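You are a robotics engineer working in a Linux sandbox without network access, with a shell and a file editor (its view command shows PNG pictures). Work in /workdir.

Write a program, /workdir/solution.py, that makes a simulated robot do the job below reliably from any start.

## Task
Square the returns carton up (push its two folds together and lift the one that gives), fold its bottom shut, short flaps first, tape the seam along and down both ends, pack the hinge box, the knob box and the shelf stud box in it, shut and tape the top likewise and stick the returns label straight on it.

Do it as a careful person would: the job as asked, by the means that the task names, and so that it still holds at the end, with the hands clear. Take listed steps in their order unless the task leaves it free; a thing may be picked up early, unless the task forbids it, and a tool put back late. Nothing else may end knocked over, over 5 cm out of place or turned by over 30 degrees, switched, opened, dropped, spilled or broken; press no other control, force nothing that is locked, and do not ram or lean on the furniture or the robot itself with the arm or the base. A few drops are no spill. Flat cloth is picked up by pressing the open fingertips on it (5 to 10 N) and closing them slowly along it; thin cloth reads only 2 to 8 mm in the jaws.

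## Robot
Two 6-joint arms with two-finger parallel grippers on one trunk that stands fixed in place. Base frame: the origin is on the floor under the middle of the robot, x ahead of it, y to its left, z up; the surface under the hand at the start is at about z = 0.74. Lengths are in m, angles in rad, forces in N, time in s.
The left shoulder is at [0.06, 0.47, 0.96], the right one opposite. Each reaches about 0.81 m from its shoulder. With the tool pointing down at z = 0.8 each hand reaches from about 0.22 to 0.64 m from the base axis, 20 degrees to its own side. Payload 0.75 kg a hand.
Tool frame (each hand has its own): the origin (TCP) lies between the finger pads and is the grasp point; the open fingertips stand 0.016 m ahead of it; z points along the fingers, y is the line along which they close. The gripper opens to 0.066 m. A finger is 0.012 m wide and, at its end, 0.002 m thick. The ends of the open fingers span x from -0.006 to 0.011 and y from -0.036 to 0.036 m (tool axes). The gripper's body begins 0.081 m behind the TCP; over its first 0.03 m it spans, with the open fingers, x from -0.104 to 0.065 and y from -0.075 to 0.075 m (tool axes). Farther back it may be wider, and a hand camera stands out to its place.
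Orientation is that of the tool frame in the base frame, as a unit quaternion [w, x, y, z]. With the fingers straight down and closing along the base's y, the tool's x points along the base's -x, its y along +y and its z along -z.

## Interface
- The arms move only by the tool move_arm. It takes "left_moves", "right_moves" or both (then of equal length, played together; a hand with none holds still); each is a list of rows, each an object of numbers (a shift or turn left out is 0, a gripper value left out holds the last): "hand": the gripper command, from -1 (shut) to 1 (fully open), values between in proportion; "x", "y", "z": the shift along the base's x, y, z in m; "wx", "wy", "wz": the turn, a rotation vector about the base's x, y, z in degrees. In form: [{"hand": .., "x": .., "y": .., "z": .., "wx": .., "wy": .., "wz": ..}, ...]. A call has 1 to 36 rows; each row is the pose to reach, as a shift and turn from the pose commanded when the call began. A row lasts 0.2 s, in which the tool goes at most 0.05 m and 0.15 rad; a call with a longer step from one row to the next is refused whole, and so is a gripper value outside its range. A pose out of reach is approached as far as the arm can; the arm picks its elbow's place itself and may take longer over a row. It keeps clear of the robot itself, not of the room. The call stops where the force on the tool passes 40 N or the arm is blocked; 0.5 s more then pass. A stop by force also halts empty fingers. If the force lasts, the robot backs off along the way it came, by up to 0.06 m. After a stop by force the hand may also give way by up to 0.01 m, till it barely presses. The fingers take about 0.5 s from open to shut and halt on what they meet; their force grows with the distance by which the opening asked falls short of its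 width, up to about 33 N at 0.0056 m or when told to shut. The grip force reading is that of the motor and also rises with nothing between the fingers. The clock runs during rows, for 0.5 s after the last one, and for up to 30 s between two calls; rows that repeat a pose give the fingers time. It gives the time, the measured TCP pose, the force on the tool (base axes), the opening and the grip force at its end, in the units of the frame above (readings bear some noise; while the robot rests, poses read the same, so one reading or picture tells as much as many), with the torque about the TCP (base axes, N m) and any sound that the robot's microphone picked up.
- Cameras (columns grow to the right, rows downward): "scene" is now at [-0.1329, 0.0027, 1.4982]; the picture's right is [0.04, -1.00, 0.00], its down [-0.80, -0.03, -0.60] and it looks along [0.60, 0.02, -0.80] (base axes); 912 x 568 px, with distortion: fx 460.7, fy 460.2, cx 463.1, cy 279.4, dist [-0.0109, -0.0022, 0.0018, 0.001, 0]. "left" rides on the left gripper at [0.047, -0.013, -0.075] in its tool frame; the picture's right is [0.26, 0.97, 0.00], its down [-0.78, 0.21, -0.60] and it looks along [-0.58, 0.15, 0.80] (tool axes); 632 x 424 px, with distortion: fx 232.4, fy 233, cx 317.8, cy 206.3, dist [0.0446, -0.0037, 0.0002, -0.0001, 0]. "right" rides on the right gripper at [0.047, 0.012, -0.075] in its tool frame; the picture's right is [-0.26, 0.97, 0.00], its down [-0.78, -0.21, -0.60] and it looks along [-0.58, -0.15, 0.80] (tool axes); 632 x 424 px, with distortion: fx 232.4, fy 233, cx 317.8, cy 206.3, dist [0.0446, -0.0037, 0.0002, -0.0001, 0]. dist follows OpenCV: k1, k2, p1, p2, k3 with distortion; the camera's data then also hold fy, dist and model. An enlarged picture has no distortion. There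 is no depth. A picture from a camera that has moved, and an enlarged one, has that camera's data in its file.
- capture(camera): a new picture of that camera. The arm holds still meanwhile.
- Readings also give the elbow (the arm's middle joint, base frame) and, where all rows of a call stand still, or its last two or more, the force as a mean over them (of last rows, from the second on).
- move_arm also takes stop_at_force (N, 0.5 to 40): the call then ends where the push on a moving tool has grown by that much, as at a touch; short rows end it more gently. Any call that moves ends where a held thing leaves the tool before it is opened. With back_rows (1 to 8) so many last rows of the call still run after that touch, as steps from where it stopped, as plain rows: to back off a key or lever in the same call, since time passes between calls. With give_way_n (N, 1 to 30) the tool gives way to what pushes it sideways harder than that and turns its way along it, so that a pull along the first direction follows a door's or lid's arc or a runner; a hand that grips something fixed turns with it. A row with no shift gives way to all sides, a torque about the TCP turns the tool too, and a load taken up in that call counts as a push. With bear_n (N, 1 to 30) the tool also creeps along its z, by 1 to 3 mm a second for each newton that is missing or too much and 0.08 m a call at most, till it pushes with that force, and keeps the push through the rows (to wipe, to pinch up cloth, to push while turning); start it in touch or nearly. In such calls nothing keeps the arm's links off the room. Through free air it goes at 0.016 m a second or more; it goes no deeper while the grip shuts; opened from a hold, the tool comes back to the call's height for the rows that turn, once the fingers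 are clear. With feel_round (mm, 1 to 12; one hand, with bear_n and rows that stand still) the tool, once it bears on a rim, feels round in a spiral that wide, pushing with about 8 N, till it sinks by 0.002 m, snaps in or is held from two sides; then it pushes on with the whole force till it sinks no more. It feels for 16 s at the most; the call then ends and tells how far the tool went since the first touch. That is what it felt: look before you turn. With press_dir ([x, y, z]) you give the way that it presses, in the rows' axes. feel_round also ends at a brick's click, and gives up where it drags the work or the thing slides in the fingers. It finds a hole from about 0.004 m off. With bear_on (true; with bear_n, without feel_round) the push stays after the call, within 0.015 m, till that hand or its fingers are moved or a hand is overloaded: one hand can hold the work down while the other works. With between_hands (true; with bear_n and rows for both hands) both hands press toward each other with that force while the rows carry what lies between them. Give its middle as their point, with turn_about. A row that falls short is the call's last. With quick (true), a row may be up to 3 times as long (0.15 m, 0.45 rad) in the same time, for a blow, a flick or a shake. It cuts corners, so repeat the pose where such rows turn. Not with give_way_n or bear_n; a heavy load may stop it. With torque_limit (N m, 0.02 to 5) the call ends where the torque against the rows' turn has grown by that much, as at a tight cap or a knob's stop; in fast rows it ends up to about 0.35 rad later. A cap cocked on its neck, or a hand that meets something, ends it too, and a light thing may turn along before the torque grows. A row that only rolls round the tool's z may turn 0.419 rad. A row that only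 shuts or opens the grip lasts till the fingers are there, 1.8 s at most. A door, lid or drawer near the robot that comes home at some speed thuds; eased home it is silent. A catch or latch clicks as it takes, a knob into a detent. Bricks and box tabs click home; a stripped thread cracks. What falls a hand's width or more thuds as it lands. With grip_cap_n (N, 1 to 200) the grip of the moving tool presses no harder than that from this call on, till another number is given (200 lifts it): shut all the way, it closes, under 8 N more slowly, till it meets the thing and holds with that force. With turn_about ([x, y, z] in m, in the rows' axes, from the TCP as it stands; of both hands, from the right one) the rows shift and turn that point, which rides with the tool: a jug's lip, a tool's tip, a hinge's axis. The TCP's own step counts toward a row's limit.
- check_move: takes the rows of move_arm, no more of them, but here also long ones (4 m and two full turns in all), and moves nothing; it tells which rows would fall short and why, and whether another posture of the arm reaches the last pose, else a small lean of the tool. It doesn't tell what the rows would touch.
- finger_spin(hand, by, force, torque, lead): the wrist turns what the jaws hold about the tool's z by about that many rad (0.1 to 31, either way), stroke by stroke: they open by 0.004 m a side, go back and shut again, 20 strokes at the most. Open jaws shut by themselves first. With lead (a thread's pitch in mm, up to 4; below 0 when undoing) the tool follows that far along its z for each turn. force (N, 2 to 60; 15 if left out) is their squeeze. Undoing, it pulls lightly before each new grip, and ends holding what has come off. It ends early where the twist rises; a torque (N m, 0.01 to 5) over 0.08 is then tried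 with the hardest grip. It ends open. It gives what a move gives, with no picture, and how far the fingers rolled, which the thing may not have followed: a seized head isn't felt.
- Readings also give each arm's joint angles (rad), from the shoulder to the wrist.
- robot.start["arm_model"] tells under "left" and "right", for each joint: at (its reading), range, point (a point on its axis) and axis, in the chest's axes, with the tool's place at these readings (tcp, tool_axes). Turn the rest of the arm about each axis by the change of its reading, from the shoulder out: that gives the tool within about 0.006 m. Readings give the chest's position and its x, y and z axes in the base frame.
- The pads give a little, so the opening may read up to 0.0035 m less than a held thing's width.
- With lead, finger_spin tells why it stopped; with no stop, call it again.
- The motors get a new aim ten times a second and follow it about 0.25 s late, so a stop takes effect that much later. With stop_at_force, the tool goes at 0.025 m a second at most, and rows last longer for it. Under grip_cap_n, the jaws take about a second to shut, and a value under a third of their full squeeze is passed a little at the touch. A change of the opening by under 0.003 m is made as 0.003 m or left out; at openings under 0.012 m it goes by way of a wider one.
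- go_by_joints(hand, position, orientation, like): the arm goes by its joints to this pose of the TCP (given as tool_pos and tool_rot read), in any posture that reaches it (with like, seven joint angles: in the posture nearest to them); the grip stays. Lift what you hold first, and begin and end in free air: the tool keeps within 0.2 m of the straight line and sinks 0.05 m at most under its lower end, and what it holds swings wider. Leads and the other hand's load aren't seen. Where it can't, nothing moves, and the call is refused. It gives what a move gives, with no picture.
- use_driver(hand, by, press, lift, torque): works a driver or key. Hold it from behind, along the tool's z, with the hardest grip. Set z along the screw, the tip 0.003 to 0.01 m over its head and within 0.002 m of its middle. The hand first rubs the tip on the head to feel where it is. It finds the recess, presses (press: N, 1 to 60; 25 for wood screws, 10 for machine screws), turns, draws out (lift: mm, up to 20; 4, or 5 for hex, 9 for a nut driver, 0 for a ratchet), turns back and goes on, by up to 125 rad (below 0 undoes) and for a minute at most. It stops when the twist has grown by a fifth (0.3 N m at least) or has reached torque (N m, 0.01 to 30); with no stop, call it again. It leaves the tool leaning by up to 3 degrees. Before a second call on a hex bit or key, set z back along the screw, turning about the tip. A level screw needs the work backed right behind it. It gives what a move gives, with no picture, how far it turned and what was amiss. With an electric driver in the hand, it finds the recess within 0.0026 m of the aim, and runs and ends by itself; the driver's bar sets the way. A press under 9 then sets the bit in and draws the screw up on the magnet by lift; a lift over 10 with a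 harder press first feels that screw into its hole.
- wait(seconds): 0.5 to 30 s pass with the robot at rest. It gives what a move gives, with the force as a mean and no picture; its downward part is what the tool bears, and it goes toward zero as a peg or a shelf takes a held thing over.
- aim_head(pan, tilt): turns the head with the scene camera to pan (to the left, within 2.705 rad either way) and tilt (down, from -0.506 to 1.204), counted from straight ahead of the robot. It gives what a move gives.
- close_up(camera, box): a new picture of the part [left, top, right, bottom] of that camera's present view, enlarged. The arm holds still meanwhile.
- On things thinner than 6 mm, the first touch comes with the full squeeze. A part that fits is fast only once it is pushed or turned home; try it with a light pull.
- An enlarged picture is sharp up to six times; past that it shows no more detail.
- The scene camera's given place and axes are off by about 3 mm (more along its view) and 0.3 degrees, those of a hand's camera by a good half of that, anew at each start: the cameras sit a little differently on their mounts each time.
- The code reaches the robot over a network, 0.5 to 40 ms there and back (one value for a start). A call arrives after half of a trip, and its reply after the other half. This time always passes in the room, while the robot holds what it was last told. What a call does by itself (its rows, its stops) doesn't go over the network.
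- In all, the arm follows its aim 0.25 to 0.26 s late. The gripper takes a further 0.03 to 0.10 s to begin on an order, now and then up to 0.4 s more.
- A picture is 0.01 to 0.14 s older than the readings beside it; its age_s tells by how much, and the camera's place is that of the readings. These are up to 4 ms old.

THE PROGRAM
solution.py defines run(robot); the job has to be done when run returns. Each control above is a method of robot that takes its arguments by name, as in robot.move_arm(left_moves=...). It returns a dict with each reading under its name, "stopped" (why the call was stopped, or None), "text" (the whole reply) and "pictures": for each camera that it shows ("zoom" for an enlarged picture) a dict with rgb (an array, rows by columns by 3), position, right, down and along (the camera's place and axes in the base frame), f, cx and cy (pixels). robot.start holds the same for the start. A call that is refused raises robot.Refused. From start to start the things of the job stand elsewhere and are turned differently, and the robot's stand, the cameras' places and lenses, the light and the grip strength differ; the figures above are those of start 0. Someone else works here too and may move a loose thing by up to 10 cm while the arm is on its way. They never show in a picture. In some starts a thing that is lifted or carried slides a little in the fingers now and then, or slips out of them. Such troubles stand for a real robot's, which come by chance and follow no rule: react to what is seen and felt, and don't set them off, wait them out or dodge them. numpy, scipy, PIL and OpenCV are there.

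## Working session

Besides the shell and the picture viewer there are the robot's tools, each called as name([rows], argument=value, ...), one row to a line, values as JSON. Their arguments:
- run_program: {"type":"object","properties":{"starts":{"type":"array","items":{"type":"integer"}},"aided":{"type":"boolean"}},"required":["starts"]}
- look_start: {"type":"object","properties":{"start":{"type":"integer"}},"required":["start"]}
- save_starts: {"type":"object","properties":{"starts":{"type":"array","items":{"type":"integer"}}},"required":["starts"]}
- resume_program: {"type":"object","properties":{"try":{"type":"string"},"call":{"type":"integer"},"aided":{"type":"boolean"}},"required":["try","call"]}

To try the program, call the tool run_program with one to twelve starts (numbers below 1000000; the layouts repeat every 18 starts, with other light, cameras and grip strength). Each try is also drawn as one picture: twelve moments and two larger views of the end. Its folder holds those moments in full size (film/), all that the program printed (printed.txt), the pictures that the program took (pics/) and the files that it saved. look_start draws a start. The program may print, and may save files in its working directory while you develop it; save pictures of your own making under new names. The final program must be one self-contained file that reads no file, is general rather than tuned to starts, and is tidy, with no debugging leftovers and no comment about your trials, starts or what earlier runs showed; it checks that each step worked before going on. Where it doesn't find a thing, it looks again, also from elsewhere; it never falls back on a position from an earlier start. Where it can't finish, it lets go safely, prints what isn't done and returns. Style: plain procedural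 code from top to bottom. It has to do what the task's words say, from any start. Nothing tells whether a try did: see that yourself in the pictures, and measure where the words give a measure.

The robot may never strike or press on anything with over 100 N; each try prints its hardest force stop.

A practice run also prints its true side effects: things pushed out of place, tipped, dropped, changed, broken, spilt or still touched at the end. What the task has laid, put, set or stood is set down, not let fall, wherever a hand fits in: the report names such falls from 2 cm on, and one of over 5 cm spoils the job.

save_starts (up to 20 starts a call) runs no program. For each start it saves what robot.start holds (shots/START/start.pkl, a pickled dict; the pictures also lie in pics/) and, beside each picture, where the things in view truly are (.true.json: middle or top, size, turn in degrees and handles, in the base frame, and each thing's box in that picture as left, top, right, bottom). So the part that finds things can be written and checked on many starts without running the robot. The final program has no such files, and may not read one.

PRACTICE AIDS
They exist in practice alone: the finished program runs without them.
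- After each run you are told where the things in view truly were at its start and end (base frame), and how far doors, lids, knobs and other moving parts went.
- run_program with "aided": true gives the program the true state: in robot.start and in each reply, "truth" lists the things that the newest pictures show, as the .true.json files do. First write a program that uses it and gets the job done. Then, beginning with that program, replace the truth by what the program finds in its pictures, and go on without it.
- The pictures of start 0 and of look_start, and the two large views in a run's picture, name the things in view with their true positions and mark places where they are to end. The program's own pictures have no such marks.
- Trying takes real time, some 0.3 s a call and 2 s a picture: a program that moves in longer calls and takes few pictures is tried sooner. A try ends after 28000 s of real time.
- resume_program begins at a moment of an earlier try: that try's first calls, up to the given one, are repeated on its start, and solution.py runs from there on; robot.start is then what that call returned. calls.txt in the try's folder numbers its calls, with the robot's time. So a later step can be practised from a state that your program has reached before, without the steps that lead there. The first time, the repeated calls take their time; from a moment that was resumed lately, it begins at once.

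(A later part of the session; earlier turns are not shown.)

```bash
cd /workdir && cat src/g_bottom.py src/z_run.py
```

```text
# ------------------------------------------------- squaring and the bottom

def drag_flat(goal, goal_yaw):
    """Slides the flat carton with a fingertip of each hand, or of the right alone if the left cannot reach."""
    F, yaw = S['carton']
    blocks, ways = obstacles('carton'), {}
    for hand in HANDS:
        options = [[dragging(hand, F + (goal - F) * k * FLAT - heading(yaw + (goal_yaw - yaw) * k) * along * SIDE[hand]
                             + Z * 0.008, lean) for k in np.linspace(0, 1, 4)]
                   for lean in (20, 35, 50, 62) for along in (0.11, 0.15, 0.06)]
        room, best = easiest(hand, options, blocks)
        if room > 0.003:
            ways[hand] = options[best]
    if len(ways) < 2:
        hand = 'left' if 'left' in ways else 'right'
        options = [[dragging(hand, F + (goal - F) * k * FLAT + Z * 0.008, lean) for k in (0, 0.8)] for lean in (20, 35, 50, 62)]
        ways = {hand: options[easiest(hand, options, blocks)[1]]}
    approach(**{hand: shifted(way[0], Z * 0.025) for hand, way in ways.items()})
    require(press(list(ways), -Z, 0.011), 'the fingertips have not met the flat carton')
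    move(**{hand: [shifted(pose, aim(hand)[0] - way[0][0]) for pose in way[1:]] for hand, way in ways.items()}, speed=0.06)
    nudge(list(ways), Z * 0.05)
    S['carton'] = at_height(goal, TABLE), goal_yaw if len(ways) == 2 else yaw


def place_flat():
    F, yaw = see_flat()
    goal, goal_yaw, best = choose(to_square, (-90, -80, -100), F, obstacles('carton'))
    for _ in range(5):
        if suits(to_square, F, yaw, best) and abs(yaw + 90) < 18:
            return
        drag_flat(goal, goal_yaw)
        F, yaw = see_flat()


def fold_span():
    """How far the fingertips of the two hands are apart."""
    tips = [p + R @ TIP for p, R, _ in map(measured, HANDS)]
    return np.linalg.norm(tips[0] - tips[1])


def close_in(u):
    """From a touch on the table, the fingertips skim it until the folds hold them back; pressed down they would stick."""
    floor = {hand: measured(hand)[0][2] for hand in HANDS}
    nudge(HANDS, Z * 0.005)
    for _ in range(24):
        steps = {}
        for hand in HANDS:
            inward, height = u * SIDE[hand], measured(hand)[0][2] - floor[hand]
            push = lag(hand) @ inward
            if push < 0.013 or height < 0.0005:
                steps[hand] = aim(hand, inward * 0.004 * (push < 0.013) + Z * (0.0018 - height))
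        if not steps:
            return
        move(**steps, speed=0.03)


def push_folds():
    """Pushes the two folds together and lifts the right one, until the carton opens into a tube."""
    place_flat()
    F, yaw = S['carton']
    u = heading(yaw)
    approach(*[shifted(pose, Z * 0.028) for pose in at_folds(F, yaw, 0.016)])
    require(press(HANDS, -Z, 0.005), 'the fingertips have not met the table')
    close_in(u)
    move(right=aim('right', Z * 0.085 - u * 0.016), speed=0.06)
    span = fold_span()
    for _ in range(20):
        forces = [vec(*S['reading'][hand + '_contact_force']) for hand in HANDS]
        relief = (forces[0] - u * (forces[0] @ u) - Z * 7) * 0.0003
        if fold_span() < span - 0.01 or not move(aim('left', u * 0.002 + relief), aim('right', Z * 0.001 - u * 0.004),
                                                 speed=0.012):
            break
    move(aim('left', (0.008 - lag('left') @ u) * u), aim('right', (-0.012 - lag('right') @ u) * u), speed=0.05)
    (left, R, _), (right, _, _) = measured('left'), measured('right')
    F = at_height(left + R @ TIP + u * 0.185, TABLE)
    F += heading(yaw + 90) * ((right - left) @ heading(yaw + 90))
    retrim('left', aim('left')[0] - at_folds(F, yaw, 0)[0][0])
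    S['trim']['right'] = -u * 0.008, S['trim']['right'][1]
    require(move_both([at_folds(F, yaw, 0, skew) for skew in (42, 55, 70, 80, 88)], speed=0.05), 'the folds do not give')
    call('wait', seconds=20)
    move(aim('left', Z * 0.05 - u * 0.04), [at_folds(F, yaw, 0.005, skew)[1] for skew in (70, 55)]
         + [at_folds(F, yaw, 0.04, 45)[1]], speed=0.08)
    S['carton'] = F, yaw
    require(see_lying(48) > 28, 'the carton has stayed flat')


def see_lying(skew):
    return see_carton(lambda x, y, yaw, skew: lying_panels(*(vec(x, y, 0) + heading(yaw) * 0.075 * (cos(skew) - 1))[:2], yaw, skew),
                      TABLE, (skew,), (10,))[0]


def stand_up():
    """Lifts the lying tube by its upper bottom flap and stands it on its top flaps."""
    stand_clear(['left'])
    skew = see_lying(48)
    F, yaw = S['carton']
    O = choose(to_stand, [-90], F, obstacles('carton'))[0] + BOTTOM
    hinge = upper_hinge(F, yaw, skew)
    pinch = on_flap(hinge, yaw, 45, 0.8)
    over_edge = hinge - heading(yaw + 90) * 0.058 + Z * 0.004, pinch[1], 0.8
    approach(right=shifted(over_edge, -0.045 * pinch[1][:, 2] - heading(yaw + 90) * 0.01))
    move(right=over_edge, speed=0.08)
    move(right=[on_flap(hinge, yaw, 20, -1)[:1] + (pinch[1], -1)] + [gripping(pinch, -1)] * 4, speed=0.04, grip_cap_n=20)
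    way = standing_up(O, skew)
    half = (pinch[0] + way[0][0]) / 2 + Z * 0.01, part_turn(pinch[1], way[0][1], 0.5), -1
    require(move(right=[half] + way, speed=0.08), 'the tube has caught on something')
    grip(['right'], 0.3)
    move(right=raised('right', aim('right'), 0.05))
    S['carton'], S['skew'] = (O, -90), skew
    stand_clear(['right'])


def make_square():
    """Pinches both short flaps and bends the walls past square, by more than they spring back.

    The tube is left a shade over square: from there it cannot sag back under the push on its flaps.
    """
    spring, rest = 60, 93
    skew, bends = see_tube(S['skew'])
    goal, _, best = choose(to_fold_short, [-90], S['carton'][0], obstacles('carton'))
    for _ in range(6):
        O, yaw = S['carton']
        if abs(skew - rest - 0.5) < 3 and suits(to_fold_short, O, yaw, best):
            return
        pair = short_flap_pinch(O, yaw, skew, 12, 0.5, bends)
        approach(*[shifted(pose, Z * 0.048) for pose in pair])
        move_both([pair], speed=0.08)
        landed = min(lag(hand)[2] for hand in HANDS) < -0.02
        if not landed:
            grip(HANDS, -1)
        held = not landed and min(opening(hand) for hand in HANDS) > 0.001
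        if held:
            bend = lambda *angles: move_both([short_flap_pinch(goal + BOTTOM + Z * 0.005, -90, angle, 3, -1)
                                              for angle in angles], speed=0.1)
            if skew < rest - 2.5:
                require(bend((skew + 90) / 2, 90, 90 + spring / 2, 90 + spring), 'the walls do not give')
                call('wait', seconds=15)
                bend(90 + spring / 2)
                spring = min(spring + 6, 70)
            bend(rest)
            nudge(HANDS, -Z * 0.007)
            S['carton'], skew = (goal + BOTTOM, -90), rest
        grip(HANDS, 0.3)
        move(*[raised(hand, aim(hand), 0.05) for hand in HANDS])
        stand_clear()
        skew, bends = see_tube(skew)
    require(abs(skew - 90) < 7, 'the carton does not stay square')


def lay_short_flaps():
    """Lays the short bottom flaps down with open fingers, which keep the loose tube square meanwhile."""
    see_tube(93)
    O, yaw = S['carton']
    folds = first_folds(O, yaw)
    approach(*[shifted(pose, Z * 0.04) for pose in folds[0]])
    require(move_both(folds, speed=0.07), 'the short flaps do not give')
    call('wait', seconds=5)
    move_both([folding(O, heading(yaw), 0.11, *stage) for stage in ((100, 0.04, 38), (70, 0.045, 38), (35, 0.06, 38),
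                                                                    (-10, 0.08, 38))], speed=0.1)
    S['flaps'] = 0, 70


def sink_short_flaps():
    """Bends the short bottom flaps far in and holds them, so that they spring back no higher than level."""
    folds = deep_folds(*see_standing())
    approach(*[shifted(pose, Z * 0.03) for pose in folds[0]])
    require(move_both(folds, speed=0.06), 'the short flaps do not give')
    call('wait', seconds=20)
    move_both([folds[3], folds[1], [shifted(pose, Z * 0.04) for pose in folds[0]]], speed=0.1)
    S['flaps'] = 0, 90


# ------------------------------------------------------ turning and shutting

def stroke(by, over, goal):
    """Squeezes the carton between two fingertips, slides it to over, turns it there and slides it to goal."""
    O, yaw = S['carton']
    shut = min(S['flaps']) >= 90
    normal = max((yaw + 90 * k for k in range(-8, 9) if 35 < yaw + 90 * k < 145),
                 key=lambda a: abs(np.clip(a + by, min(a, 42), max(a, 138)) - a) - 0.01 * abs(a - 90))
    part = np.clip(normal + by, min(normal, 42), max(normal, 138)) - normal
    goal = goal if abs(part - by) < 1 else over
    squeeze = -0.009 if shut else -0.006
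    stages = ([(O, 0, squeeze)] + [(over, part * k, squeeze) for k in np.linspace(0, 1, 2 + int(abs(part) / 12))]
              + [(goal, part, squeeze), (goal, part, 0.025)])
    approach(*turning(O, yaw, normal, 0.022, shut))
    require(move_both([turning(at_height(place, O[2]), yaw + a, normal + a, gap, shut) for place, a, gap in stages],
                      speed=0.08), 'the carton does not slide')
    S['carton'] = at_height(goal, O[2]), yaw + part


def arrange(needs, yaws, extra=0):
    """Slides and turns the standing carton until it suits a step; extra turns it end for end on the way."""
    O, yaw = see_standing()
    blocks = obstacles('carton')
    over = choose(to_turn(O[2], min(S['flaps']) >= 90), [0], O, blocks)[0]
    goal, goal_yaw, best = choose(needs, yaws, O, blocks)
    ends = 180 * np.floor((yaw - goal_yaw + 100) / 180) + extra
    beyond = np.zeros(3)
    for _ in range(8):
        by, miss = goal_yaw + ends - yaw, goal - O * FLAT
        if (abs(by) < 6 and np.linalg.norm(miss) < 0.007
                or abs(by) < (25 if len(yaws) > 1 else 6) and suits(needs, O, yaw - ends, best)):
            break
        if abs(by) < 10 and np.linalg.norm(miss) < 0.025:
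            beyond = np.clip(beyond + 0.6 * miss, -0.012, 0.012)
        persist(stroke, by, over if abs(by) > 30 else (O + goal) / 2, goal + beyond)
        halfway = (yaw + S['carton'][1]) / 2
        O, yaw = see_standing()
        yaw = halfway + wrap(yaw - halfway, 180)
        S['carton'] = O, yaw
    require(abs(goal_yaw + ends - yaw) < 30, 'the carton does not turn')
    S['carton'] = O, yaw - ends
    return S['carton']


def spread_flaps():
    """Bends the long flaps outward, so that the hands can reach into the carton from its sides."""
    O, yaw = see_standing()
    spreads = spreading(O, yaw)
    approach(*spreads[0])
    require(move_both(spreads[1:], speed=0.08), 'the long flaps do not spread')
    call('wait', seconds=2)
    move_both([beside(O, yaw, 0.13, 0.07, 35), beside(O, yaw, 0.15, 0.14, 40)], speed=0.12)
    S['flaps'] = -62, S['flaps'][1]


def fold_short():
    """Bends the short flaps far in and holds them, so that they spring back no higher than level."""
    O, yaw = see_standing()
    folds = short_folds(O, yaw)
    approach(*[shifted(pose, Z * 0.045) for pose in folds[0]])
    require(move_both(folds, speed=0.07), 'the short flaps do not give')
    call('wait', seconds=20)
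    move_both([folds[-3], folds[-5], [shifted(pose, Z * 0.05) for pose in folds[-6]]], speed=0.1)
    S['flaps'] = S['flaps'][0], 90


def hold_seam():
    """With both long flaps under the hands, the left takes them over and the right leaves."""
    O, yaw = S['carton']
    S['trim']['left'] = S['trim']['left'][0] * Z * 0.5, S['trim']['left'][1]
    move(left=[on_lid(O, yaw, -0.06, 0.022, 0.006, 'left', 0), holding_seam(O, yaw, 0.016)],
         right=aim('right', heading(yaw) * 0.05), speed=0.05)
    move(left=holding_seam(O, yaw, -0.018), speed=0.05)
    move(right=aim('right', Z * 0.06 - heading(yaw + 90) * 0.11))


def flap_raised():
    """Whether the carton looks more as if a long flap had sprung up than as if it were shut."""
    (O, yaw), picture = S['carton'], look_close(lid(S['carton'][0]), 0.46)
    shut, *sprung = [find_carton(picture, lambda x, y, yaw: standing_panels(O[2], x, y, yaw, 90, *flaps, 90, 90),
                                 (O[0], O[1], yaw), (0.01, 0.01, 4))[1] for flaps in ((90, 90), (40, 90), (90, 40))]
    return max(sprung) > shut + 0.012


def fold_long():
    """Folds both long flaps down at once and leaves the left hand on them."""
    O, yaw = see_standing()
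    folds = long_folds(O, yaw)
    approach(*folds[0])
    if not bear_through(folds[1:-5], 0.055):
        S['flaps'] = 0, 80
        raise RuntimeError('the long flaps jam on the short ones')
    S['flaps'] = 40, 90
    require(bear_through(folds[-5:], 0.055), 'the long flaps do not come down')
    hold_seam()
    require(not flap_raised(), 'a long flap has sprung up')
    S['flaps'], S['busy']['left'] = (90, 90), 'seam'
    see_standing()


# ------------------------------------------------------------------ the job

def back_out(hand):
    """Lifts the hand a little; near the carton, so far that it and its load are clear of any flap."""
    points = hand_points([aim(hand)], S['load'][hand])[0]
    near = points[distance(points * FLAT, S['blocks'].get('carton', [])) < 0.03, 2]
    rise = max(S['carton'][0][2] + 0.135 - near.min(), 0.05) if len(near) else 0.05
    move(**{hand: raised(hand, aim(hand), rise)}, speed=0.12)


def let_go(hands=HANDS):
    """Lays down what the hands still hold, opens them and brings them to rest."""
    call('wait', seconds=1.5)
    for hand in hands:
        held = S['busy'][hand]
        if held == 'tape gun' and opening(hand) > 0.01 or held in BOXES and opening(hand) > 0.022:
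            back_out(hand)
            try:
                put_gun_back() if held == 'tape gun' else put_box_back(hand)
                continue
            except RuntimeError:
                if S['busy'][hand] and opening(hand) > 0.01:
                    take_stock([hand], True)
                    press([hand], -Z, 0.006, 0.3)
        S['busy'][hand], S['load'][hand] = None, ()
        grip([hand], max(jaws(opening(hand) + 0.02), 0))
    for hand in hands:
        back_out(hand)
    stand_clear(hands)


def persist(action, *arguments, hands=HANDS):
    """Runs an action that starts from what it sees; after trouble, lets go and runs it anew, three times in all."""
    for _ in range(2):
        try:
            return action(*arguments)
        except RuntimeError as trouble:
            print('Trying again, because', trouble)
            let_go(hands)
    return action(*arguments)


def square_up():
    persist(push_folds)
    persist(stand_up)
    persist(make_square)


def shut_bottom():
    if S['flaps'][1] < 70:
        lay_short_flaps()
    if S['flaps'][1] < 90:
        arrange(to_fold_short, [-90])
        sink_short_flaps()
    arrange(to_shut(BOTTOM_UP), SEAM_YAWS)
    fold_long()


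def pack():
    persist(turn_over)
    persist(spread_flaps)
    for name, along, above in PACKING:
        persist(pack_box, name, along, above)


def shut_top():
    if S['flaps'][1] < 90:
        if S['flaps'][0] > -30:
            spread_flaps()
        fold_short()
    fold_long()


def label():
    arrange(to_label, SEAM_YAWS)
    S['label depth'] = 0
    persist(take_label)
    stick_label()


def run(robot):
    start_up(robot)
    steps = [('finding the things', get_bearings), ('clearing the table', clear_boxes),
             ('squaring the carton up', square_up), ('folding its bottom shut', lambda: persist(shut_bottom)),
             ('taping its bottom', tape_seam), ('packing the boxes', pack),
             ('folding its top shut', lambda: persist(shut_top)), ('taping its top', tape_seam), ('labelling it', label)]
    try:
        while steps:
            steps[0][1]()
            del steps[0]
        print('The carton is packed, taped and labelled.')
    except RuntimeError as trouble:
        print('Stopped, because %s. Not done: %s.' % (trouble, ', '.join(what for what, _ in steps)))
        try:
            let_go()
        except RuntimeError as trouble:
            print('The hands are not at rest, because', trouble)
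```

```bash
cd /workdir && cat runs/107_start5/log.txt | cut -c1-200 | head -70
```

```text
   carton #250 [ 0.417 -0.055] -19.9 [-1. -1. 89. 90.] m0.94 err [4. 5.] 1.1  th87.4 lb=91 rb=92 
    th87.4 lb=91 rb=92  #252 l[0.443 0.086 0.971] lag[ 1  5 11] F[ 6 -3 -1] o66 r[ 0.343 -0.182  0.967] lag[-4  0 -2] F[3 1 0] o66
    th87.4 lb=91 rb=92  #253 l[0.441 0.088 0.967] lag[ 1  4 11] F[ 5 -3  0] o66 r[ 0.344 -0.182  0.967] lag[-4  0 -2] F[3 1 0] o66
    th87.4 lb=91 rb=92  #255 l[0.426 0.05  0.986] lag[ 0 -2 10] F[-2  2 -1] o66 r[ 0.353 -0.142  0.982] lag[3 5 0] F[-2 -2  0] o66
    th87.4 bb=6 fb=6 lb=91 rb=92  #256 l[0.428 0.039 0.99 ] lag[-6 -8  4] F[-3  5  0] o66 r[ 0.365 -0.128  0.981] lag[1 8 2] F[-4 -6  0] o66
    th87.4 bb=15 fb=19 lb=91 rb=92  #257 l[0.431 0.031 0.981] lag[-18 -19   3] F[-1  9  1] o66 r[ 0.373 -0.116  0.977] lag[-3 11  3] F[ -4 -10   2] o66
    th87.4 bb=36 fb=37 lb=91 rb=92  #258 l[0.423 0.013 0.973] lag[-25 -22   4] F[-1 11  2] o66 r[ 0.377 -0.101  0.972] lag[-4 12  3] F[ -5 -10   1] o66
    th87.4 bb=62 fb=44 lb=91 rb=92  #259 l[ 0.402 -0.012  0.971] lag[-16 -14  -1] F[0 4 1] o66 r[ 0.378 -0.085  0.968] lag[-3  9  1] F[-4 -6  3] o66
    th87.4 bb=54 bt=7 fb=45 lb=91 rb=92  #260 l[ 0.386 -0.028  0.962] lag[ 0 -3 -3] F[-4  4  4] o66 r[ 0.381 -0.073  0.968] lag[-2  5 -8] F[-3 -6  7] o66
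    th87.4 bb=58 bt=7 fb=47 ft=-5 lb=91 rb=92  #261 l[ 0.392 -0.028  0.957] lag[ 5  1 -9] F[-9  8  8] o66 r[ 0.385 -0.069  0.966] lag[ -4   2 -21] F[-5 -8 15] o66
    th87.4 bb=71 bt=13 fb=49 ft=-12 lb=91 rb=92  #262 l[ 0.397 -0.027  0.94 ] lag[ 8  4 -9] F[-5  4  7] o66 r[ 0.388 -0.061  0.961] lag[ -7  -8 -38] F[-3 -4 20] o66
    th87.4 bb=79 bt=14 fb=52 ft=-13 lb=91 rb=92  #263 l[ 0.404 -0.022  0.93 ] lag[ 5  4 -6] F[-3  0  6] o66 r[ 0.388 -0.067  0.947] lag[ -9 -10 -45] F[ 1 -1 22] o66
    th87.5 bb=64 fb=18 lb=91 rb=92  #264 l[ 0.355 -0.039  0.949] lag[-5 -7  2] F[-4  6  1] o33 r[ 0.424 -0.098  0.9  ] lag[2 4 2] F[-3 -4  1] o66
    th87.5 bb=88 fb=18 lb=91 rb=92  #265 l[ 0.356 -0.045  0.931] lag[ -5  -2 -13] F[1 2 9] o33 r[ 0.424 -0.098  0.9  ] lag[2 4 2] F[-3 -4  1] o66
    th87.5 bb=88 fb=18 lb=91 rb=92  #266 l[ 0.356 -0.045  0.931] lag[ -5  -1 -13] F[0 1 9] o33 r[ 0.39  -0.198  0.96 ] lag[-1  1  1] F[ 3  1 -1] o66
   raised flap False  th87.5 bb=88 fb=18 lb=91 rb=92 
   carton #268 [0.391 0.006] 0.8 [] m0.90 err [-5.  5.] -0.2  th87.5 bb=88 fb=18 lb=91 rb=92 
MARK 268 fold_long t=383 real=21 O[0.396 0.001 0.866] y1.0 t[-0. -0. -1.] th87.5 bb=88 fb=18 lb=91 rb=92 
```

```bash
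cd /workdir && cat src/c_poses.py src/d_places.py
```

```text
# ------------------------------------------------------ poses for the steps
# Each function gives poses, or (left, right) pairs of them, for a carton whose middle is at O and whose seam
# has the heading yaw. The same poses serve to choose the places to work at and to do the work.

def dragging(hand, point, lean):
    """Shut fingertips on a point, leaning out from the shoulder."""
    return tip_at(point, leaning(unit((point - shoulder(hand)) * FLAT), lean), -1, TIP_EDGE)


def showing(hand, x, y, way, lean, roll):
    """Open fingers over the table, side on to the head."""
    side = SIDE[hand]
    return tip_at(vec(x, y * side - 0.05, 0.875), leaning(heading(way * side), lean) @ turn(Z, roll * side), 1)


def on_box(centre, way, lean, above, grip):
    """Fingers astride a box whose length lies along way."""
    return tip_at(at_height(centre, TABLE + 0.015 + above) + way * 0.014, leaning(way, lean), grip)


def at_folds(F, yaw, gap, skew=0):
    """Open fingertips against the two folds of the lying carton, whose walls stand at skew."""
    u, share = heading(yaw), max(skew - 25, 0) / 65
    return (tip_at(F - u * (0.185 + gap), leaning(u, 45 + 5 * share), 1),
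            tip_at(F + u * (0.035 + gap + 0.15 * cos(skew)) + Z * 0.15 * sin(skew), leaning(-u, 30 + 25 * share), 1))


def on_flap(hinge, yaw, rise, grip):
    """Pinches a flap that points from its hinge toward the robot, risen by some degrees."""
    along = Z * sin(rise) - heading(yaw + 90) * cos(rise)
    return hinge + along * 0.055, axes(-along, heading(yaw)), grip


def upper_hinge(F, yaw, skew):
    """Where the upper bottom flap of the lying tube is hinged."""
    return F + heading(yaw) * (0.15 * cos(skew) - 0.075) - heading(yaw + 90) * 0.05 + Z * (0.004 + 0.15 * sin(skew))


def standing_up(O, skew):
    """Carries the upper bottom flap of the lying tube up and over, so that it comes to stand around O."""
    height = 0.15 * sin(skew)
    feet = at_height(O, TABLE) - X * height / 2 - Y * 0.04 * cos(skew)
    radius, last = np.hypot(0.175, height), np.degrees(np.arctan2(0.175, -height))
    return [on_flap(feet + (Z * sin(a) - X * cos(a)) * radius, -90, rise, -1)
            for a, rise in zip(np.linspace(75, last, 5), np.linspace(75, 88, 5))]


def short_flap_pinch(O, yaw, skew, lean, grip, bends=(0, 0)):
    """Fingers astride both short flaps of the standing tube, which are bent inward by some degrees."""
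    u, e = heading(yaw), heading(yaw + skew)
    pair = []
    for s, bend in zip((-1, 1), bends):
        out = np.cross(e, Z) * s
        along = Z * cos(lean) + out * sin(lean)
        pair.append((O + u * s * 0.1115 - e * 0.015 + Z * 0.048 + (Z * cos(bend) - out * sin(bend)) * 0.055,
                     turn(np.cross(e, along), 22) @ axes(-along, -e), grip))
    return pair


def folding(O, way, half, angle, radius, lean):
    """Open fingers on the backs of two facing flaps that stand at an angle; way runs from the left to the right one."""
    spot = vec(-0.006 + 0.017 * np.clip((angle - 30) / 50, 0, 1), 0, 0.016)
    return [tip_at(O + Z * 0.05 - inward * half + (inward * sin(angle) + Z * cos(angle)) * radius
                   + (Z * sin(angle) - inward * cos(angle)) * 0.0035, leaning(inward, lean), 1, spot)
            for inward in (way, -way)]


def first_folds(O, yaw):
    return [folding(O - Z * 0.002, heading(yaw), 0.11, *stage) for stage in (
        (-25, 0.062, 38), (15, 0.062, 38), (35, 0.06, 38), (55, 0.055, 38), (75, 0.05, 38), (110, 0.042, 38),
        (138, 0.04, 32))]


def deep_folds(O, yaw):
    """Shut fingertips push the short flaps on, down between the standing long ones and out toward their walls."""
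    u, n = heading(yaw), heading(yaw + 90)
    return [[tip_at(O + Z * 0.0475 + n * 0.03 - inward * 0.11 + (inward * sin(angle) + Z * cos(angle)) * radius
                    + (Z * sin(angle) - inward * cos(angle)) * 0.005, axes(n * 0.32 + inward * slant - Z, -n), -1)
             for inward in (u, -u)] for angle, radius, slant in (
        (40, 0.055, 0.35), (70, 0.05, 0.35), (95, 0.047, 0.32), (120, 0.043, 0.24), (145, 0.04, 0.12), (170, 0.04, 0.03))]


def closing(O, yaw, angle):
    """Open fingers on the backs of both long flaps."""
    return folding(O + Z * 0.001 - heading(yaw) * 0.025, heading(yaw - 90), 0.075, angle, 0.064 - angle * 1e-4, 55)


def turning(O, yaw, normal, gap, shut=True):
    """Shut fingertips on two facing walls; normal is the heading that the left one of them faces.

    The hands lie flatter and lower on a carton that is not shut, to keep off its standing flaps.
    """
    half = HALF_LONG if abs(wrap(normal - yaw, 180)) < 45 else HALF_WIDE
    lean, swerve, height = (38, 42, 0.03) if shut else (58, 28, -0.005)
    spot, middle = heading(normal) * (half + gap), O + Z * height
    way = heading(normal + np.clip(90 - normal, -swerve, swerve))
    return tip_at(middle + spot, leaning(-way, lean), -1), tip_at(middle - spot, leaning(way, lean), -1)


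def turning_round(O, shut=True):
    """The ends of the strokes that turn the carton all the way round."""
    return [turning(O, normal - side, normal, 0.02, shut) for normal in (44, 136) for side in (0, 90)]


def lid(O):
    """The middle of the carton's shut upper face."""
    return O + Z * 0.055


def on_lid(O, yaw, along, across, above, hand, grip):
    """Fingertips on the shut long flaps, reaching in from the hand's side."""
    n = heading(yaw + 90)
    return tip_at(lid(O) + heading(yaw) * along + n * across + Z * above, leaning(-n * SIDE[hand], 58), grip, TIP_EDGE)


def holding_seam(O, yaw, above):
    """The left fingers lie across the near half of the seam and keep both long flaps down."""
    return on_lid(O, yaw, -0.065, -0.022, above, 'left', 0)


def gun_axes(yaw, tilt):
    nose = heading(yaw) * cos(tilt) - Z * sin(tilt)
    top = heading(yaw) * sin(tilt) + Z * cos(tilt)
    return np.column_stack([nose, top, np.cross(nose, top)])


def gun_in_hand():
    """The gun's middle and axes in the right tool's frame."""
    return S['gun in hand']


def roller_in_hand():
    offset, in_hand = gun_in_hand()
    return offset + in_hand @ ROLLER


def gun_load():
    offset, in_hand = gun_in_hand()
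    return offset + np.vstack([gun_parts()['roll'][::3], gun_parts()['roller'][::5]]) @ in_hand.T


def holding_gun(point, R, spot=ROLLER):
    """The right hand's pose that gives the gun the axes R and puts a spot of it on a point."""
    offset, in_hand = gun_in_hand()
    return tip_at(point, R @ in_hand.T, -1, offset + in_hand @ spot)


def rolling_up(gun, swerve):
    """From the gun on its side, the right hand rolls it upright on its nose, and lifts it."""
    middle, R = lying_gun(*gun)
    nose, upright = middle + R @ NOSE, gun_axes(swerve, 40)
    return ([holding_gun(nose + Z * 0.005 * min(share * 10, 1), part_turn(R, upright, share), NOSE)
             for share in np.linspace(0, 0.7, 8)] + [holding_gun(nose + vec(-0.05, 0, 0.08), upright, NOSE)])


def hanging(gun, goal, side, lean):
    """The right hand lifts the gun by its handle's end, and lowers it at goal so that its nose trails and it lies down."""
    (middle, R), (there, Q) = lying_gun(*gun), lying_gun(*goal)
    down = leaning(Q[:, 0] * side * gun[3] * goal[3], 0)
    return ([(middle + R @ GUN_END + Z * up, leaning(R[:, 0] * side, lean), -1) for up in (-0.005, 0.15, 0.31)]
            + [(there + Q @ (GUN_END + X * on) + Z * up, turn(np.cross(Q[:, 0], Z), tilt) @ down, -1) for on, up, tilt in (
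                (0.2, 0.3, 0), (0.2, 0.29, 40), (0.13, 0.262, 40), (0.06, 0.24, 40), (-0.02, 0.19, 35), (-0.02, 0.12, 20), (0, 0, 0))])


def taping(O, yaw, along, above, tilt=100):
    """The gun, nose down, with its roller's axle this far along the seam and over the lid.

    At the usual tilt the push on the lid and the drag of the tape together point at the grip and do not pry it open.
    """
    return holding_gun(lid(O) + heading(yaw) * along + Z * above, gun_axes(yaw, tilt))


def rolling_over(O, yaw, roll, gap, pitch):
    """The left fingertips are the pivot; the open right hand rolls the carton by the other long wall."""
    n, up = heading(yaw + 90), Z * cos(roll) + heading(yaw) * sin(roll)
    R = axes(n * cos(pitch) - up * sin(pitch), -up * cos(pitch) - n * sin(pitch))
    return (tip_at(O + n * (HALF_WIDE + gap), leaning(heading(yaw * 0.5 - 80), 62), -1),
            tip_at(O - n * (HALF_WIDE + gap), R, 1, vec(0.002, 0, 0.016)))


def flipping(start, end, yaw, gap=0):
    high = at_height(start, 0.937), at_height(end, 0.937)
    stages = ([(start, 180, -15)] + [(high[0] + (high[1] - high[0]) * k, 180 - 180 * k, 0) for k in np.linspace(0, 1, 13)]
              + [(end + Z * 0.02, 0, 25), (end, 0, 27)])
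    return [rolling_over(O, yaw, roll, gap, pitch) for O, roll, pitch in stages]


def beside(O, yaw, across, above, lean):
    """Open fingertips at both sides of the seam."""
    n = heading(yaw + 90)
    return [tip_at(O + Z * above + n * s * across, leaning(-n * s, lean), 1) for s in (1, -1)]


def spreading(O, yaw):
    return [beside(O, yaw, *stage) for stage in (
        (0.04, 0.15, 45), (0.04, 0.103, 42), (0.09, 0.098, 40), (0.115, 0.078, 35), (0.12, 0.053, 32), (0.117, 0.03, 30))]


def in_carton(O, yaw, along, above):
    """The left hand with a box across the open carton, this far above its floor."""
    n = heading(yaw + 90)
    return on_box(O + heading(yaw) * along - n * 0.01, -n, 16, 0.007 + above, None)


def short_folds(O, yaw):
    """Shut fingertips reach in from the sides: the left behind the near flap, the right behind the far one."""
    u = heading(yaw)
    return [[tip_at(O + Z * 0.0475 - inward * 0.11 + (inward * sin(angle) + Z * cos(angle)) * radius
                    + (Z * sin(angle) - inward * cos(angle)) * 0.006, leaning(heading(yaw + way), lean), -1)
             for inward, way in ((u, -65), (-u, 82))] for angle, radius, lean in (
        (-30, 0.06, 45), (0, 0.06, 45), (20, 0.06, 42), (40, 0.06, 38), (60, 0.06, 35), (80, 0.055, 32),
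        (100, 0.05, 28), (120, 0.047, 24), (140, 0.045, 20), (160, 0.045, 20))]


def long_folds(O, yaw):
    """The long flaps are taken from outside, those of the top from below, as they have been spread."""
    start = ([closing(O, yaw, -45)] if O[2] == BOTTOM_UP else
             [beside(O, yaw, *stage) for stage in ((0.175, 0.06, 55), (0.135, 0.068, 55), (0.11, 0.098, 55))])
    return start + [closing(O, yaw, angle) for angle in (0, 12, 25, 38, 52, 65, 78, 90, 96)]


def holding_label(point, yaw, pitch, grip):
    """The left hand, closing up and down, with its fingers pitched down along the heading yaw."""
    z = heading(yaw) * cos(pitch) - Z * sin(pitch)
    return point, axes(z, heading(yaw + 90)), grip


def at_feeder(label, along, above, pitch, swerve):
    """Half open fingertips, one over the other, this far in from the label's free end."""
    centre, yaw = label
    R = holding_label(centre, yaw + swerve, pitch, None)[1]
    return tip_at(centre + heading(yaw) * (along - LABEL_LONG / 2) + Z * above, R, 0.4)


def label_spot(O, yaw):
    return lid(O) + heading(yaw + 90) * 0.03


def dabbing(point, yaw):
    return tip_at(point, leaning(heading(yaw + 90), 30), -1, TIP_EDGE)


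# ---------------------------------------------------------- places to work
# For a carton over the origin with its seam at some heading, each to_... function gives what a step needs:
# the poses of the left hand, those of the right hand, points that the carton and the tape gun take up,
# and how far behind the table's near edge the carton's middle has to lie.

PLACES = np.array([(x, y, 0) for x in np.arange(0.31, 0.52, 0.01) for y in np.arange(-0.3, 0.1, 0.01)])
SEAM_YAWS = (-10, 0, -20, 10, -30)
SETBACK = {BOTTOM_UP: 0.115, UPRIGHT: 0.085}
LYING, BOTTOM, TOP = Z * TABLE, Z * BOTTOM_UP, Z * UPRIGHT


def footprint(yaw, half_long=HALF_LONG, half_wide=HALF_WIDE):
    return [heading(yaw) * a * half_long + heading(yaw + 90) * b * half_wide + Z * 0.75
            for a in np.linspace(-1, 1, 7) for b in np.linspace(-1, 1, 5)]


def to_drag(yaw):
    return [dragging('left', vec(0.4, -0.2, TABLE) - heading(yaw) * 0.13, 45)], [], footprint(yaw, 0.185, 0.125), 0.06


def to_square(yaw):
    left, right = zip(at_folds(LYING, yaw, 0.022), at_folds(LYING, yaw, 0, 40), at_folds(LYING, yaw, 0, 88))
    pinch = on_flap(upper_hinge(LYING, yaw, 48), yaw, 45, 0.6)
    return left, right + (pinch, shifted(pinch, -0.03 * pinch[1][:, 2])), footprint(yaw, 0.185, 0.125), 0.06


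def to_stand(yaw):
    left, right = short_flap_pinch(BOTTOM, yaw, 48, 15, 0.6)
    return [left], [right] + standing_up(BOTTOM, 48), footprint(yaw, 0.165, 0.07), 0.09


def to_fold_short(yaw):
    pairs = [short_flap_pinch(BOTTOM, yaw, skew, 10, -1) for skew in (90, 143)]
    return (*zip(*pairs, *first_folds(BOTTOM, yaw), *deep_folds(BOTTOM, yaw)), footprint(yaw), 0.1)


def to_turn(z, shut):
    disc = [point for yaw in range(0, 180, 30) for point in footprint(yaw)]
    return lambda yaw: (*zip(*turning_round(Z * z, shut)), disc, SETBACK[z])


def to_tape(z):
    def needs(yaw):
        poses = [taping(Z * z, yaw, *spot) for spot in ((-0.015, 0.012), (0.145, 0.06, 105), (0.145, -0.045, 105))]
        gun = hand_points(poses, gun_load())[:, len(GRIPPER) + len(FINGERS):].reshape(-1, 3)
        return [holding_seam(Z * z, yaw, 0)], poses, footprint(yaw) + list(gun), SETBACK[z]
    return needs


def to_shut(z):
    def needs(yaw):
        left, right = zip(*long_folds(Z * z, yaw))
        hold, tape, solid, setback = to_tape(z)(yaw)
        return list(left) + hold, list(right) + tape, solid, setback
    return needs


def to_lift(yaw):
    return (*zip(*flipping(BOTTOM, TOP, yaw)[:2]), footprint(yaw), 0.11)


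def to_pack(yaw):
    left, right = zip(*flipping(BOTTOM, TOP, yaw)[1:], *spreading(TOP, yaw), *short_folds(TOP, yaw))
    boxes = [in_carton(TOP, yaw, along, above) for _, along, above in PACKING] + [in_carton(TOP, yaw, 0, 0.125)]
    legs = [heading(yaw) * 0.17 * cos(a) + heading(yaw + 90) * side * HALF_WIDE + Z * (0.937 + 0.17 * sin(a))
            for a in (-40, -20, 0, 20) for side in (-1, 1)]
    shut_left, shut_right, solid, setback = to_shut(UPRIGHT)(yaw)
    return list(left) + boxes + shut_left, list(right) + shut_right, solid + legs, setback


def to_label(yaw):
    spot, u = label_spot(TOP, yaw), heading(yaw)
    return ([holding_label(spot - u * back + Z * above, yaw, 20, -1) for back, above in ((0.055, 0.08), (0.085, 0.01))],
            [dabbing(spot + u * along, yaw) for along in (-0.043, 0.04)], footprint(yaw), 0.085)


def margin(needs, yaw, blocks, places):
    left, right, solid, setback = needs(yaw)
    return np.min([clearance(np.array(solid), blocks, places), places[:, 0] - S['near edge'] - setback]
                  + [ease(hand, poses, blocks, places) for hand, poses in zip(HANDS, (left, right)) if poses], axis=0)


def choose(needs, yaws, here, blocks):
    """The place near here and the heading that suit a step best, and the margin that they leave."""
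    best = None
    for rank, yaw in enumerate(yaws):
        margins = margin(needs, yaw, blocks, PLACES)
        scores = np.minimum(margins, 0.025) - 0.05 * np.linalg.norm(PLACES - here * FLAT, axis=1) - 0.001 * rank
        if best is None or scores.max() > best[0]:
            best = scores.max(), PLACES[scores.argmax()], yaw, margins[scores.argmax()]
    return best[1:]


def suits(needs, O, yaw, best):
    """Whether the step can as well be done where the carton is."""
    return margin(needs, yaw, obstacles('carton'), (O * FLAT)[None])[0] > min(0.012, best - 0.006)


def plan_work():
    """Notes the room that the work on the carton will take, so that the boxes can be kept out of it."""
    blocks = obstacles('carton', *BOXES)
    here, yaw = S['carton']
    cloud = []
    for needs, yaws in ((to_square, (-90, -80, -100)), (to_stand, [-90]), (to_fold_short, [-90]),
                        (to_turn(BOTTOM_UP, False), [0]), (to_shut(BOTTOM_UP), SEAM_YAWS),
                        (to_turn(BOTTOM_UP, True), [0]), (to_pack, SEAM_YAWS)):
        here, yaw, _ = choose(needs, yaws, here, blocks)
        left, right, solid, _ = needs(yaw)
        cloud += [here + solid, here + hand_points(list(left) + list(right)).reshape(-1, 3)]
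    S['work room'] = np.vstack(cloud)
    S['packing place'] = here, yaw
```

```bash
cd /workdir && cat dev/harness.py; ls runs/107_start5 runs/107_start5/film | head -40
```

```text
# ---- development harness ----
import pickle as _pk, base64 as _b64, zlib as _zl, time as _tm, traceback as _tb
np.set_printoptions(precision=3, suppress=True, linewidth=200)
T = {}; _LOG = {}; _PICS = []; V = {'n': _BASE, 'verbose': 0, 'keep': 0}
class _Spy:
    def __init__(s, robot): s._r = robot; s.start = robot.start; s.Refused = robot.Refused
    def __getattr__(s, name):
        f = getattr(s._r, name)
        def g(**kw):
            r = f(**kw); V['n'] += 1; V['last'] = r
            if 'truth' in r:
                T.clear(); T.update({t['name']: t for t in r['truth']}); old = V.setdefault('all', {})
                for k, t in T.items():
                    if k in old and 'centre' in t and ('box' in k or 'gun' in k or 'feeder' in k or k == 'returns carton') and 'left_tool_pos' in r:
                        d = vec(*t['centre']) - old[k]['centre']; near = min(np.linalg.norm(vec(*r[h + '_tool_pos']) - old[k]['centre']) for h in HANDS)
                        if np.linalg.norm(d) > 0.012 and abs(d[2]) < 0.004 and not any(S.get('busy', {}).values()) and (k != 'returns carton' or near > 0.2) and V.get('seen', {}).get(k, 0) > V['n'] - 8 and not ('box' in k and V.get('packed')):
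                            print('   MOVED #%d' % V['n'], k, np.round(d * 1000), '%.0f' % wrap(t['yaw'] - old[k]['yaw']), 'hand %.2f' % near)
                    V.setdefault('seen', {})[k] = V['n']
                old.update(T)
            if name in ('capture', 'close_up') and V['keep']:
                _PICS.append((V['n'], {k: (cv2.imencode('.jpg', v, [1, 97])[1] if k == 'rgb' else v) for k, v in list(r['pictures'].values())[0].items()}, dict(T), {k: v for k, v in S.items() if k in ('carton', 'flaps', 'scene wood', 'left wood', 'right wood', 'gun in hand', 'eye offsets', 'joint offsets', 'command', 'trim', 'near edge', 'left edge')}, {k: v for k, v in S['reading'].items() if k not in ('pictures', 'truth')}))
            if r.get('sound') and 'none' not in str(r['sound']).lower(): print('   SOUND #%d' % V['n'], r['sound'])
            if name == 'move_arm':
                if r['stopped']: print('   STOP #%d' % V['n'], r['stopped'])
                for line in r['text'].split('\n'):
                    if 'short by' in line: print('   SHORT #%d' % V['n'], line[:260])
                if V['verbose']: S['reading'] = r; V['show'] = 1
            return r
        return g
def hands(tag=''):
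    r = S['reading']; s = '   %s #%d' % (tag, V['n'])
    for h in HANDS: s += ' %s%s lag%s F%s o%.0f' % (h[0], measured(h)[0], np.round(lag(h) * 1000).astype(int), np.round(r[h + '_contact_force']).astype(int), opening(h) * 1000)
    print(s)
def true_carton():
    c = T.get('returns carton'); w = [(k, T['returns carton %s wall' % k]) for k in ('left', 'right', 'back') if 'returns carton %s wall' % k in T]
    if not c or not w: return None
    th = 180 - w[0][1]['now'] if w[0][0] == 'back' else w[0][1]['now']
    u = heading(c['yaw']); t = unit(-vec(*w[0][1]['axis'])); u = unit(u - t * (u @ t)); n = np.cross(u, t)
    return vec(*c['centre']) + 0.00175 * n + 0.075 * (cos(th) * u + sin(th) * n), bearing(u), t, th
def cs():
    c = true_carton()
    s = 'O%s y%.1f t%s th%.1f ' % (c[0], c[1], np.round(c[2], 1), c[3]) if c else ' '.join('w%.1f' % f['now'] for k, f in T.items() if 'left wall' in k) + ' '
    for k, f in sorted(T.items()):
        if 'flap' in k and abs(f['now']) > 3: s += '%s=%.0f ' % (''.join(w[0] for w in k.split()[2:4]), f['now'])
    return s
def mark(tag=''):
    d = {k: v for k, v in S.items() if k != 'robot' and not k.endswith(' view')}
    d['reading'] = {k: v for k, v in S['reading'].items() if k not in ('pictures', 'truth')}
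    if 'scene view' in S: d['scene view'] = {k: (v.shape if k == 'rgb' else v) for k, v in S['scene view'].items() if k == 'rgb' or np.size(v) < 10}
    _LOG[V['n']] = _pk.dumps(d); print('MARK %d %s t=%.0f real=%.0f %s' % (V['n'], tag, S['reading']['t'], _tm.time() - V['t0'], cs()))
def _after(name, report):
    if name not in globals(): return
    f = globals()[name]
    def g(*a, **k):
        r = f(*a, **k)
        try: report(r, *a, **k)
        except Exception as e: print('   (monitor %s: %r)' % (name, e))
        return r
    g.__name__ = name; globals()[name] = g
def _err(name, c, yaw, off=0):
    t = T.get(name)
    return '%s %.0f' % (c[:2], yaw) + (' err %s %.1f' % (np.round((c[:2] - t['centre'][:2]) * 1000), wrap(yaw - t['yaw'] - off, 180)) if t else ' no truth')
def _carton_report(r, *a, **k):
    c = true_carton(); O, yaw = S['carton']
    print('   carton #%d %s %.1f %s m%.2f' % (V['n'], O[:2], yaw, np.round(r), V.get('match', 0)), 'err %s %.1f' % (np.round((O - c[0])[:2] * 1000), wrap(yaw - c[1], 180)) if c else '', cs().split(']')[-1])
def _move_report(r, *a, **k):
    if V.pop('show', 0): hands(cs().split(']')[-1] if V['verbose'] > 1 else '')
    for h in HANDS:
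        q = S['reading'][h + '_joint angles']
        if (q[5] < -0.05) != V.get('back' + h, False): V['back' + h] = q[5] < -0.05; print('   wrist', h, 'bent back' if q[5] < -0.05 else 'usual', '#%d' % V['n'])
_after('move', _move_report)
_after('find_carton', lambda r, *a, **k: V.update(match=r[1]))
_after('see_carton', _carton_report)
_after('see_box', lambda r, name: print('   %s #%d' % (name, V['n']), _err(name, *r)))
_after('see_label', lambda r: print('   label', _err('returns label', *r, 90)))
_after('see_gun', lambda r: print('   gun', _err('blue tape gun', vec(*r[:2]), r[2]), r[3]))
_after('choose', lambda r, needs, *a: V.get('quiet') or print('   choose', needs.__qualname__.split('.')[0], r[0][:2], r[1], '%.0f' % (r[2] * 1000)))
_after('take_box', lambda r, hand, name, way, lean: (hands('took %s %.0f %d' % (name, bearing(way), lean)), name in T and print('      box-tip', np.round(measured(hand)[1].T @ (T[name]['centre'] - measured(hand)[0] - measured(hand)[1] @ TIP) * 1000), T[name]['tilt'])))
_after('find_tape', lambda r, *a: print('   tape #%d' % V['n'], ''.join('.' if any(abs(g - a) < 0.001 for g in r[0]) else '#' for a in np.linspace(-0.099, 0.099, 10)), 'near wall', r[1]))
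def _gun_report(r, *a, **k):
    o, ih = gun_in_hand(); d = np.degrees(turn_between(np.diag([-1.0, 1, -1]), ih)); print('   sight #%d roller' % V['n'], np.round((roller_in_hand() - vec(-0.1855, -0.033, -0.007)) * 1000), 'turn', np.round(d))
_after('sight_gun', _gun_report)
def roller(tag=''):
    O, yaw = S['carton']; B = turn(Z, yaw); print('   %s #%d roller %s lag %s F%s o%.0f' % (tag, V['n'], np.round((roller_point() - lid(O)) @ B * 1000), np.round(lag('right') @ B * 1000), np.round(S['reading']['right_contact_force'] @ B), opening('right') * 1000))
def true_gun():
    from scipy.optimize import least_squares
    g = T['blue tape gun']; c = vec(*g['centre']); d = c - g['handles'][0]; R0 = measured('right')[1] @ gun_in_hand()[1]
    def f(v):
        R = Rotation.from_rotvec(v).as_matrix() @ R0
        return np.r_[(R @ vec(0.093, 0.0175, 0) - d) / 0.0007, (np.degrees(np.arccos(R[2, 2])) - g['tilt']) / 0.4, wrap(bearing(R[:, 0]) - g['yaw']) / 0.4 * np.hypot(R[0, 0], R[1, 0]), v * 8]
    R = Rotation.from_rotvec(least_squares(f, vec(.01, .01, .01)).x).as_matrix() @ R0
    return c + R @ ROLLER, R
def truly(tag=''):
    c = true_carton(); s = ''
    if c and 'blue tape gun' in T:
        B = turn(Z, wrap(c[1], 180)); P, R = true_gun(); s = 'TRUE %s t%.0f sw%.0f' % (np.round((P - lid(c[0])) @ B * 1000), np.degrees(np.arctan2(-R[2, 0], (R[:, 0] @ B)[0])), np.degrees(np.arcsin((R[:, 0] @ B)[1]))) + ' C%s %.0f' % (np.round((c[0] - S['carton'][0]) @ B * 1000)[:2], wrap(c[1] - S['carton'][1], 180))
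    O, yaw = S['carton']; B = turn(Z, yaw)
    print('   %s #%d %s lag%s F%s M%.2f o%.1f %s' % (tag, V['n'], np.round((roller_point() - lid(O)) @ B * 1000).astype(int), np.round(lag('right') @ B * 1000).astype(int), np.round(S['reading']['right_contact_force'] @ B).astype(int), S['reading']['right_ft_torque'] @ B[:, 1], opening('right') * 1000, s))
_after('carry_gun', lambda r, *a, **k: V.get('roll') and truly())
_after('roll_tape', lambda r, *a, **k: roller('rolled'))
_after('tape_wall', lambda r: print('   wall done'))
_after('fold_short', lambda r: V.update(packed=1))
def _label_report(r, *a):
    t = T.get('returns label'); print('   held label #%d' % V['n'], r and (r[0], round(r[1], 1)), t and (vec(*t['centre']), t['yaw'] + 90, t.get('tilt')))
_after('find_held_label', _label_report)
_after('calibrate', lambda r: print('   calibration eye', np.round(S['eye offsets'][:3] * 1000), np.round(np.degrees(S['eye offsets'][3:]), 1), *[np.round(np.degrees(S['joint offsets'][h]), 1) for h in HANDS]))
def _gunfind_report(r, pic):
    if pic['f'] < 300 and pic['rgb'].shape[0] == 424: print('   gun by hand', r and _err('blue tape gun', vec(*r[:2]), r[2]))
_after('find_gun', _gunfind_report)
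_after('flap_raised', lambda r, *a: print('   raised flap', r, cs().split(']')[-1]))
_plan = plan_work
def plan_work(): V['quiet'] = 1; _plan(); V['quiet'] = 0
for _n in _TRACE.split(): _after(_n, lambda r, *a, _n=_n, **k: mark(_n))
def blank(): call('close_up', camera='scene', box=[0, 0, 64, 40])
def peek(size=0.4, point=None): look_close(S['carton'][0] + Z * 0.03 if point is None else point, size)
_run = run
def run(robot):
    import sys
    spy = _Spy(robot); V['t0'] = _tm.time(); out = sys.stdout; sys.stdout = open('log.txt', 'w', buffering=1)
    try:
        if not _STATE and not _PLAN: V['keep'] = V['roll'] = 1; return _run(spy)
        if _STATE:
            S.update(_pk.loads(_zl.decompress(_b64.b64decode(_STATE)))); S['robot'] = spy
            if 'wood' in S: S['scene wood'] = S.pop('wood')
            S['scene view']['rgb'] = np.zeros(S['scene view']['rgb'], np.uint8)
        else: start_up(spy)
        exec(_PLAN, globals())
    except Exception: print(''.join(_tb.format_exc().splitlines(True)[-9:])); hands('at error'); mark('error')
    finally:
        _pk.dump(_LOG, open('states.pkl', 'wb'))
        if _PICS: _pk.dump(_PICS, open('pics.pkl', 'wb'))
        sys.stdout.close(); sys.stdout = out; lines = open('log.txt').read().split('\n')
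        print('\n'.join(l[:150] for l in lines if l.startswith(('Try', 'Stop', 'The', '   STOP', '   MOVED')) or 'Error' in l)[-700:])
        blank()
def gunpose(*a, **k):
    g = T.get('blue tape gun'); g and print('      gun', g['centre'], g['yaw'], g['tilt'])
runs/107_start5:
calls.txt
film
film.png
log.txt
pics
printed.txt
solution.py
states.pkl

runs/107_start5/film:
00_0s.png
01_20s.png
02_51s.png
03_69s.png
04_89s.png
05_112s.png
06_137s.png
07_173s.png
08_203s.png
09_257s.png
10_343s.png
11_383s.png
```

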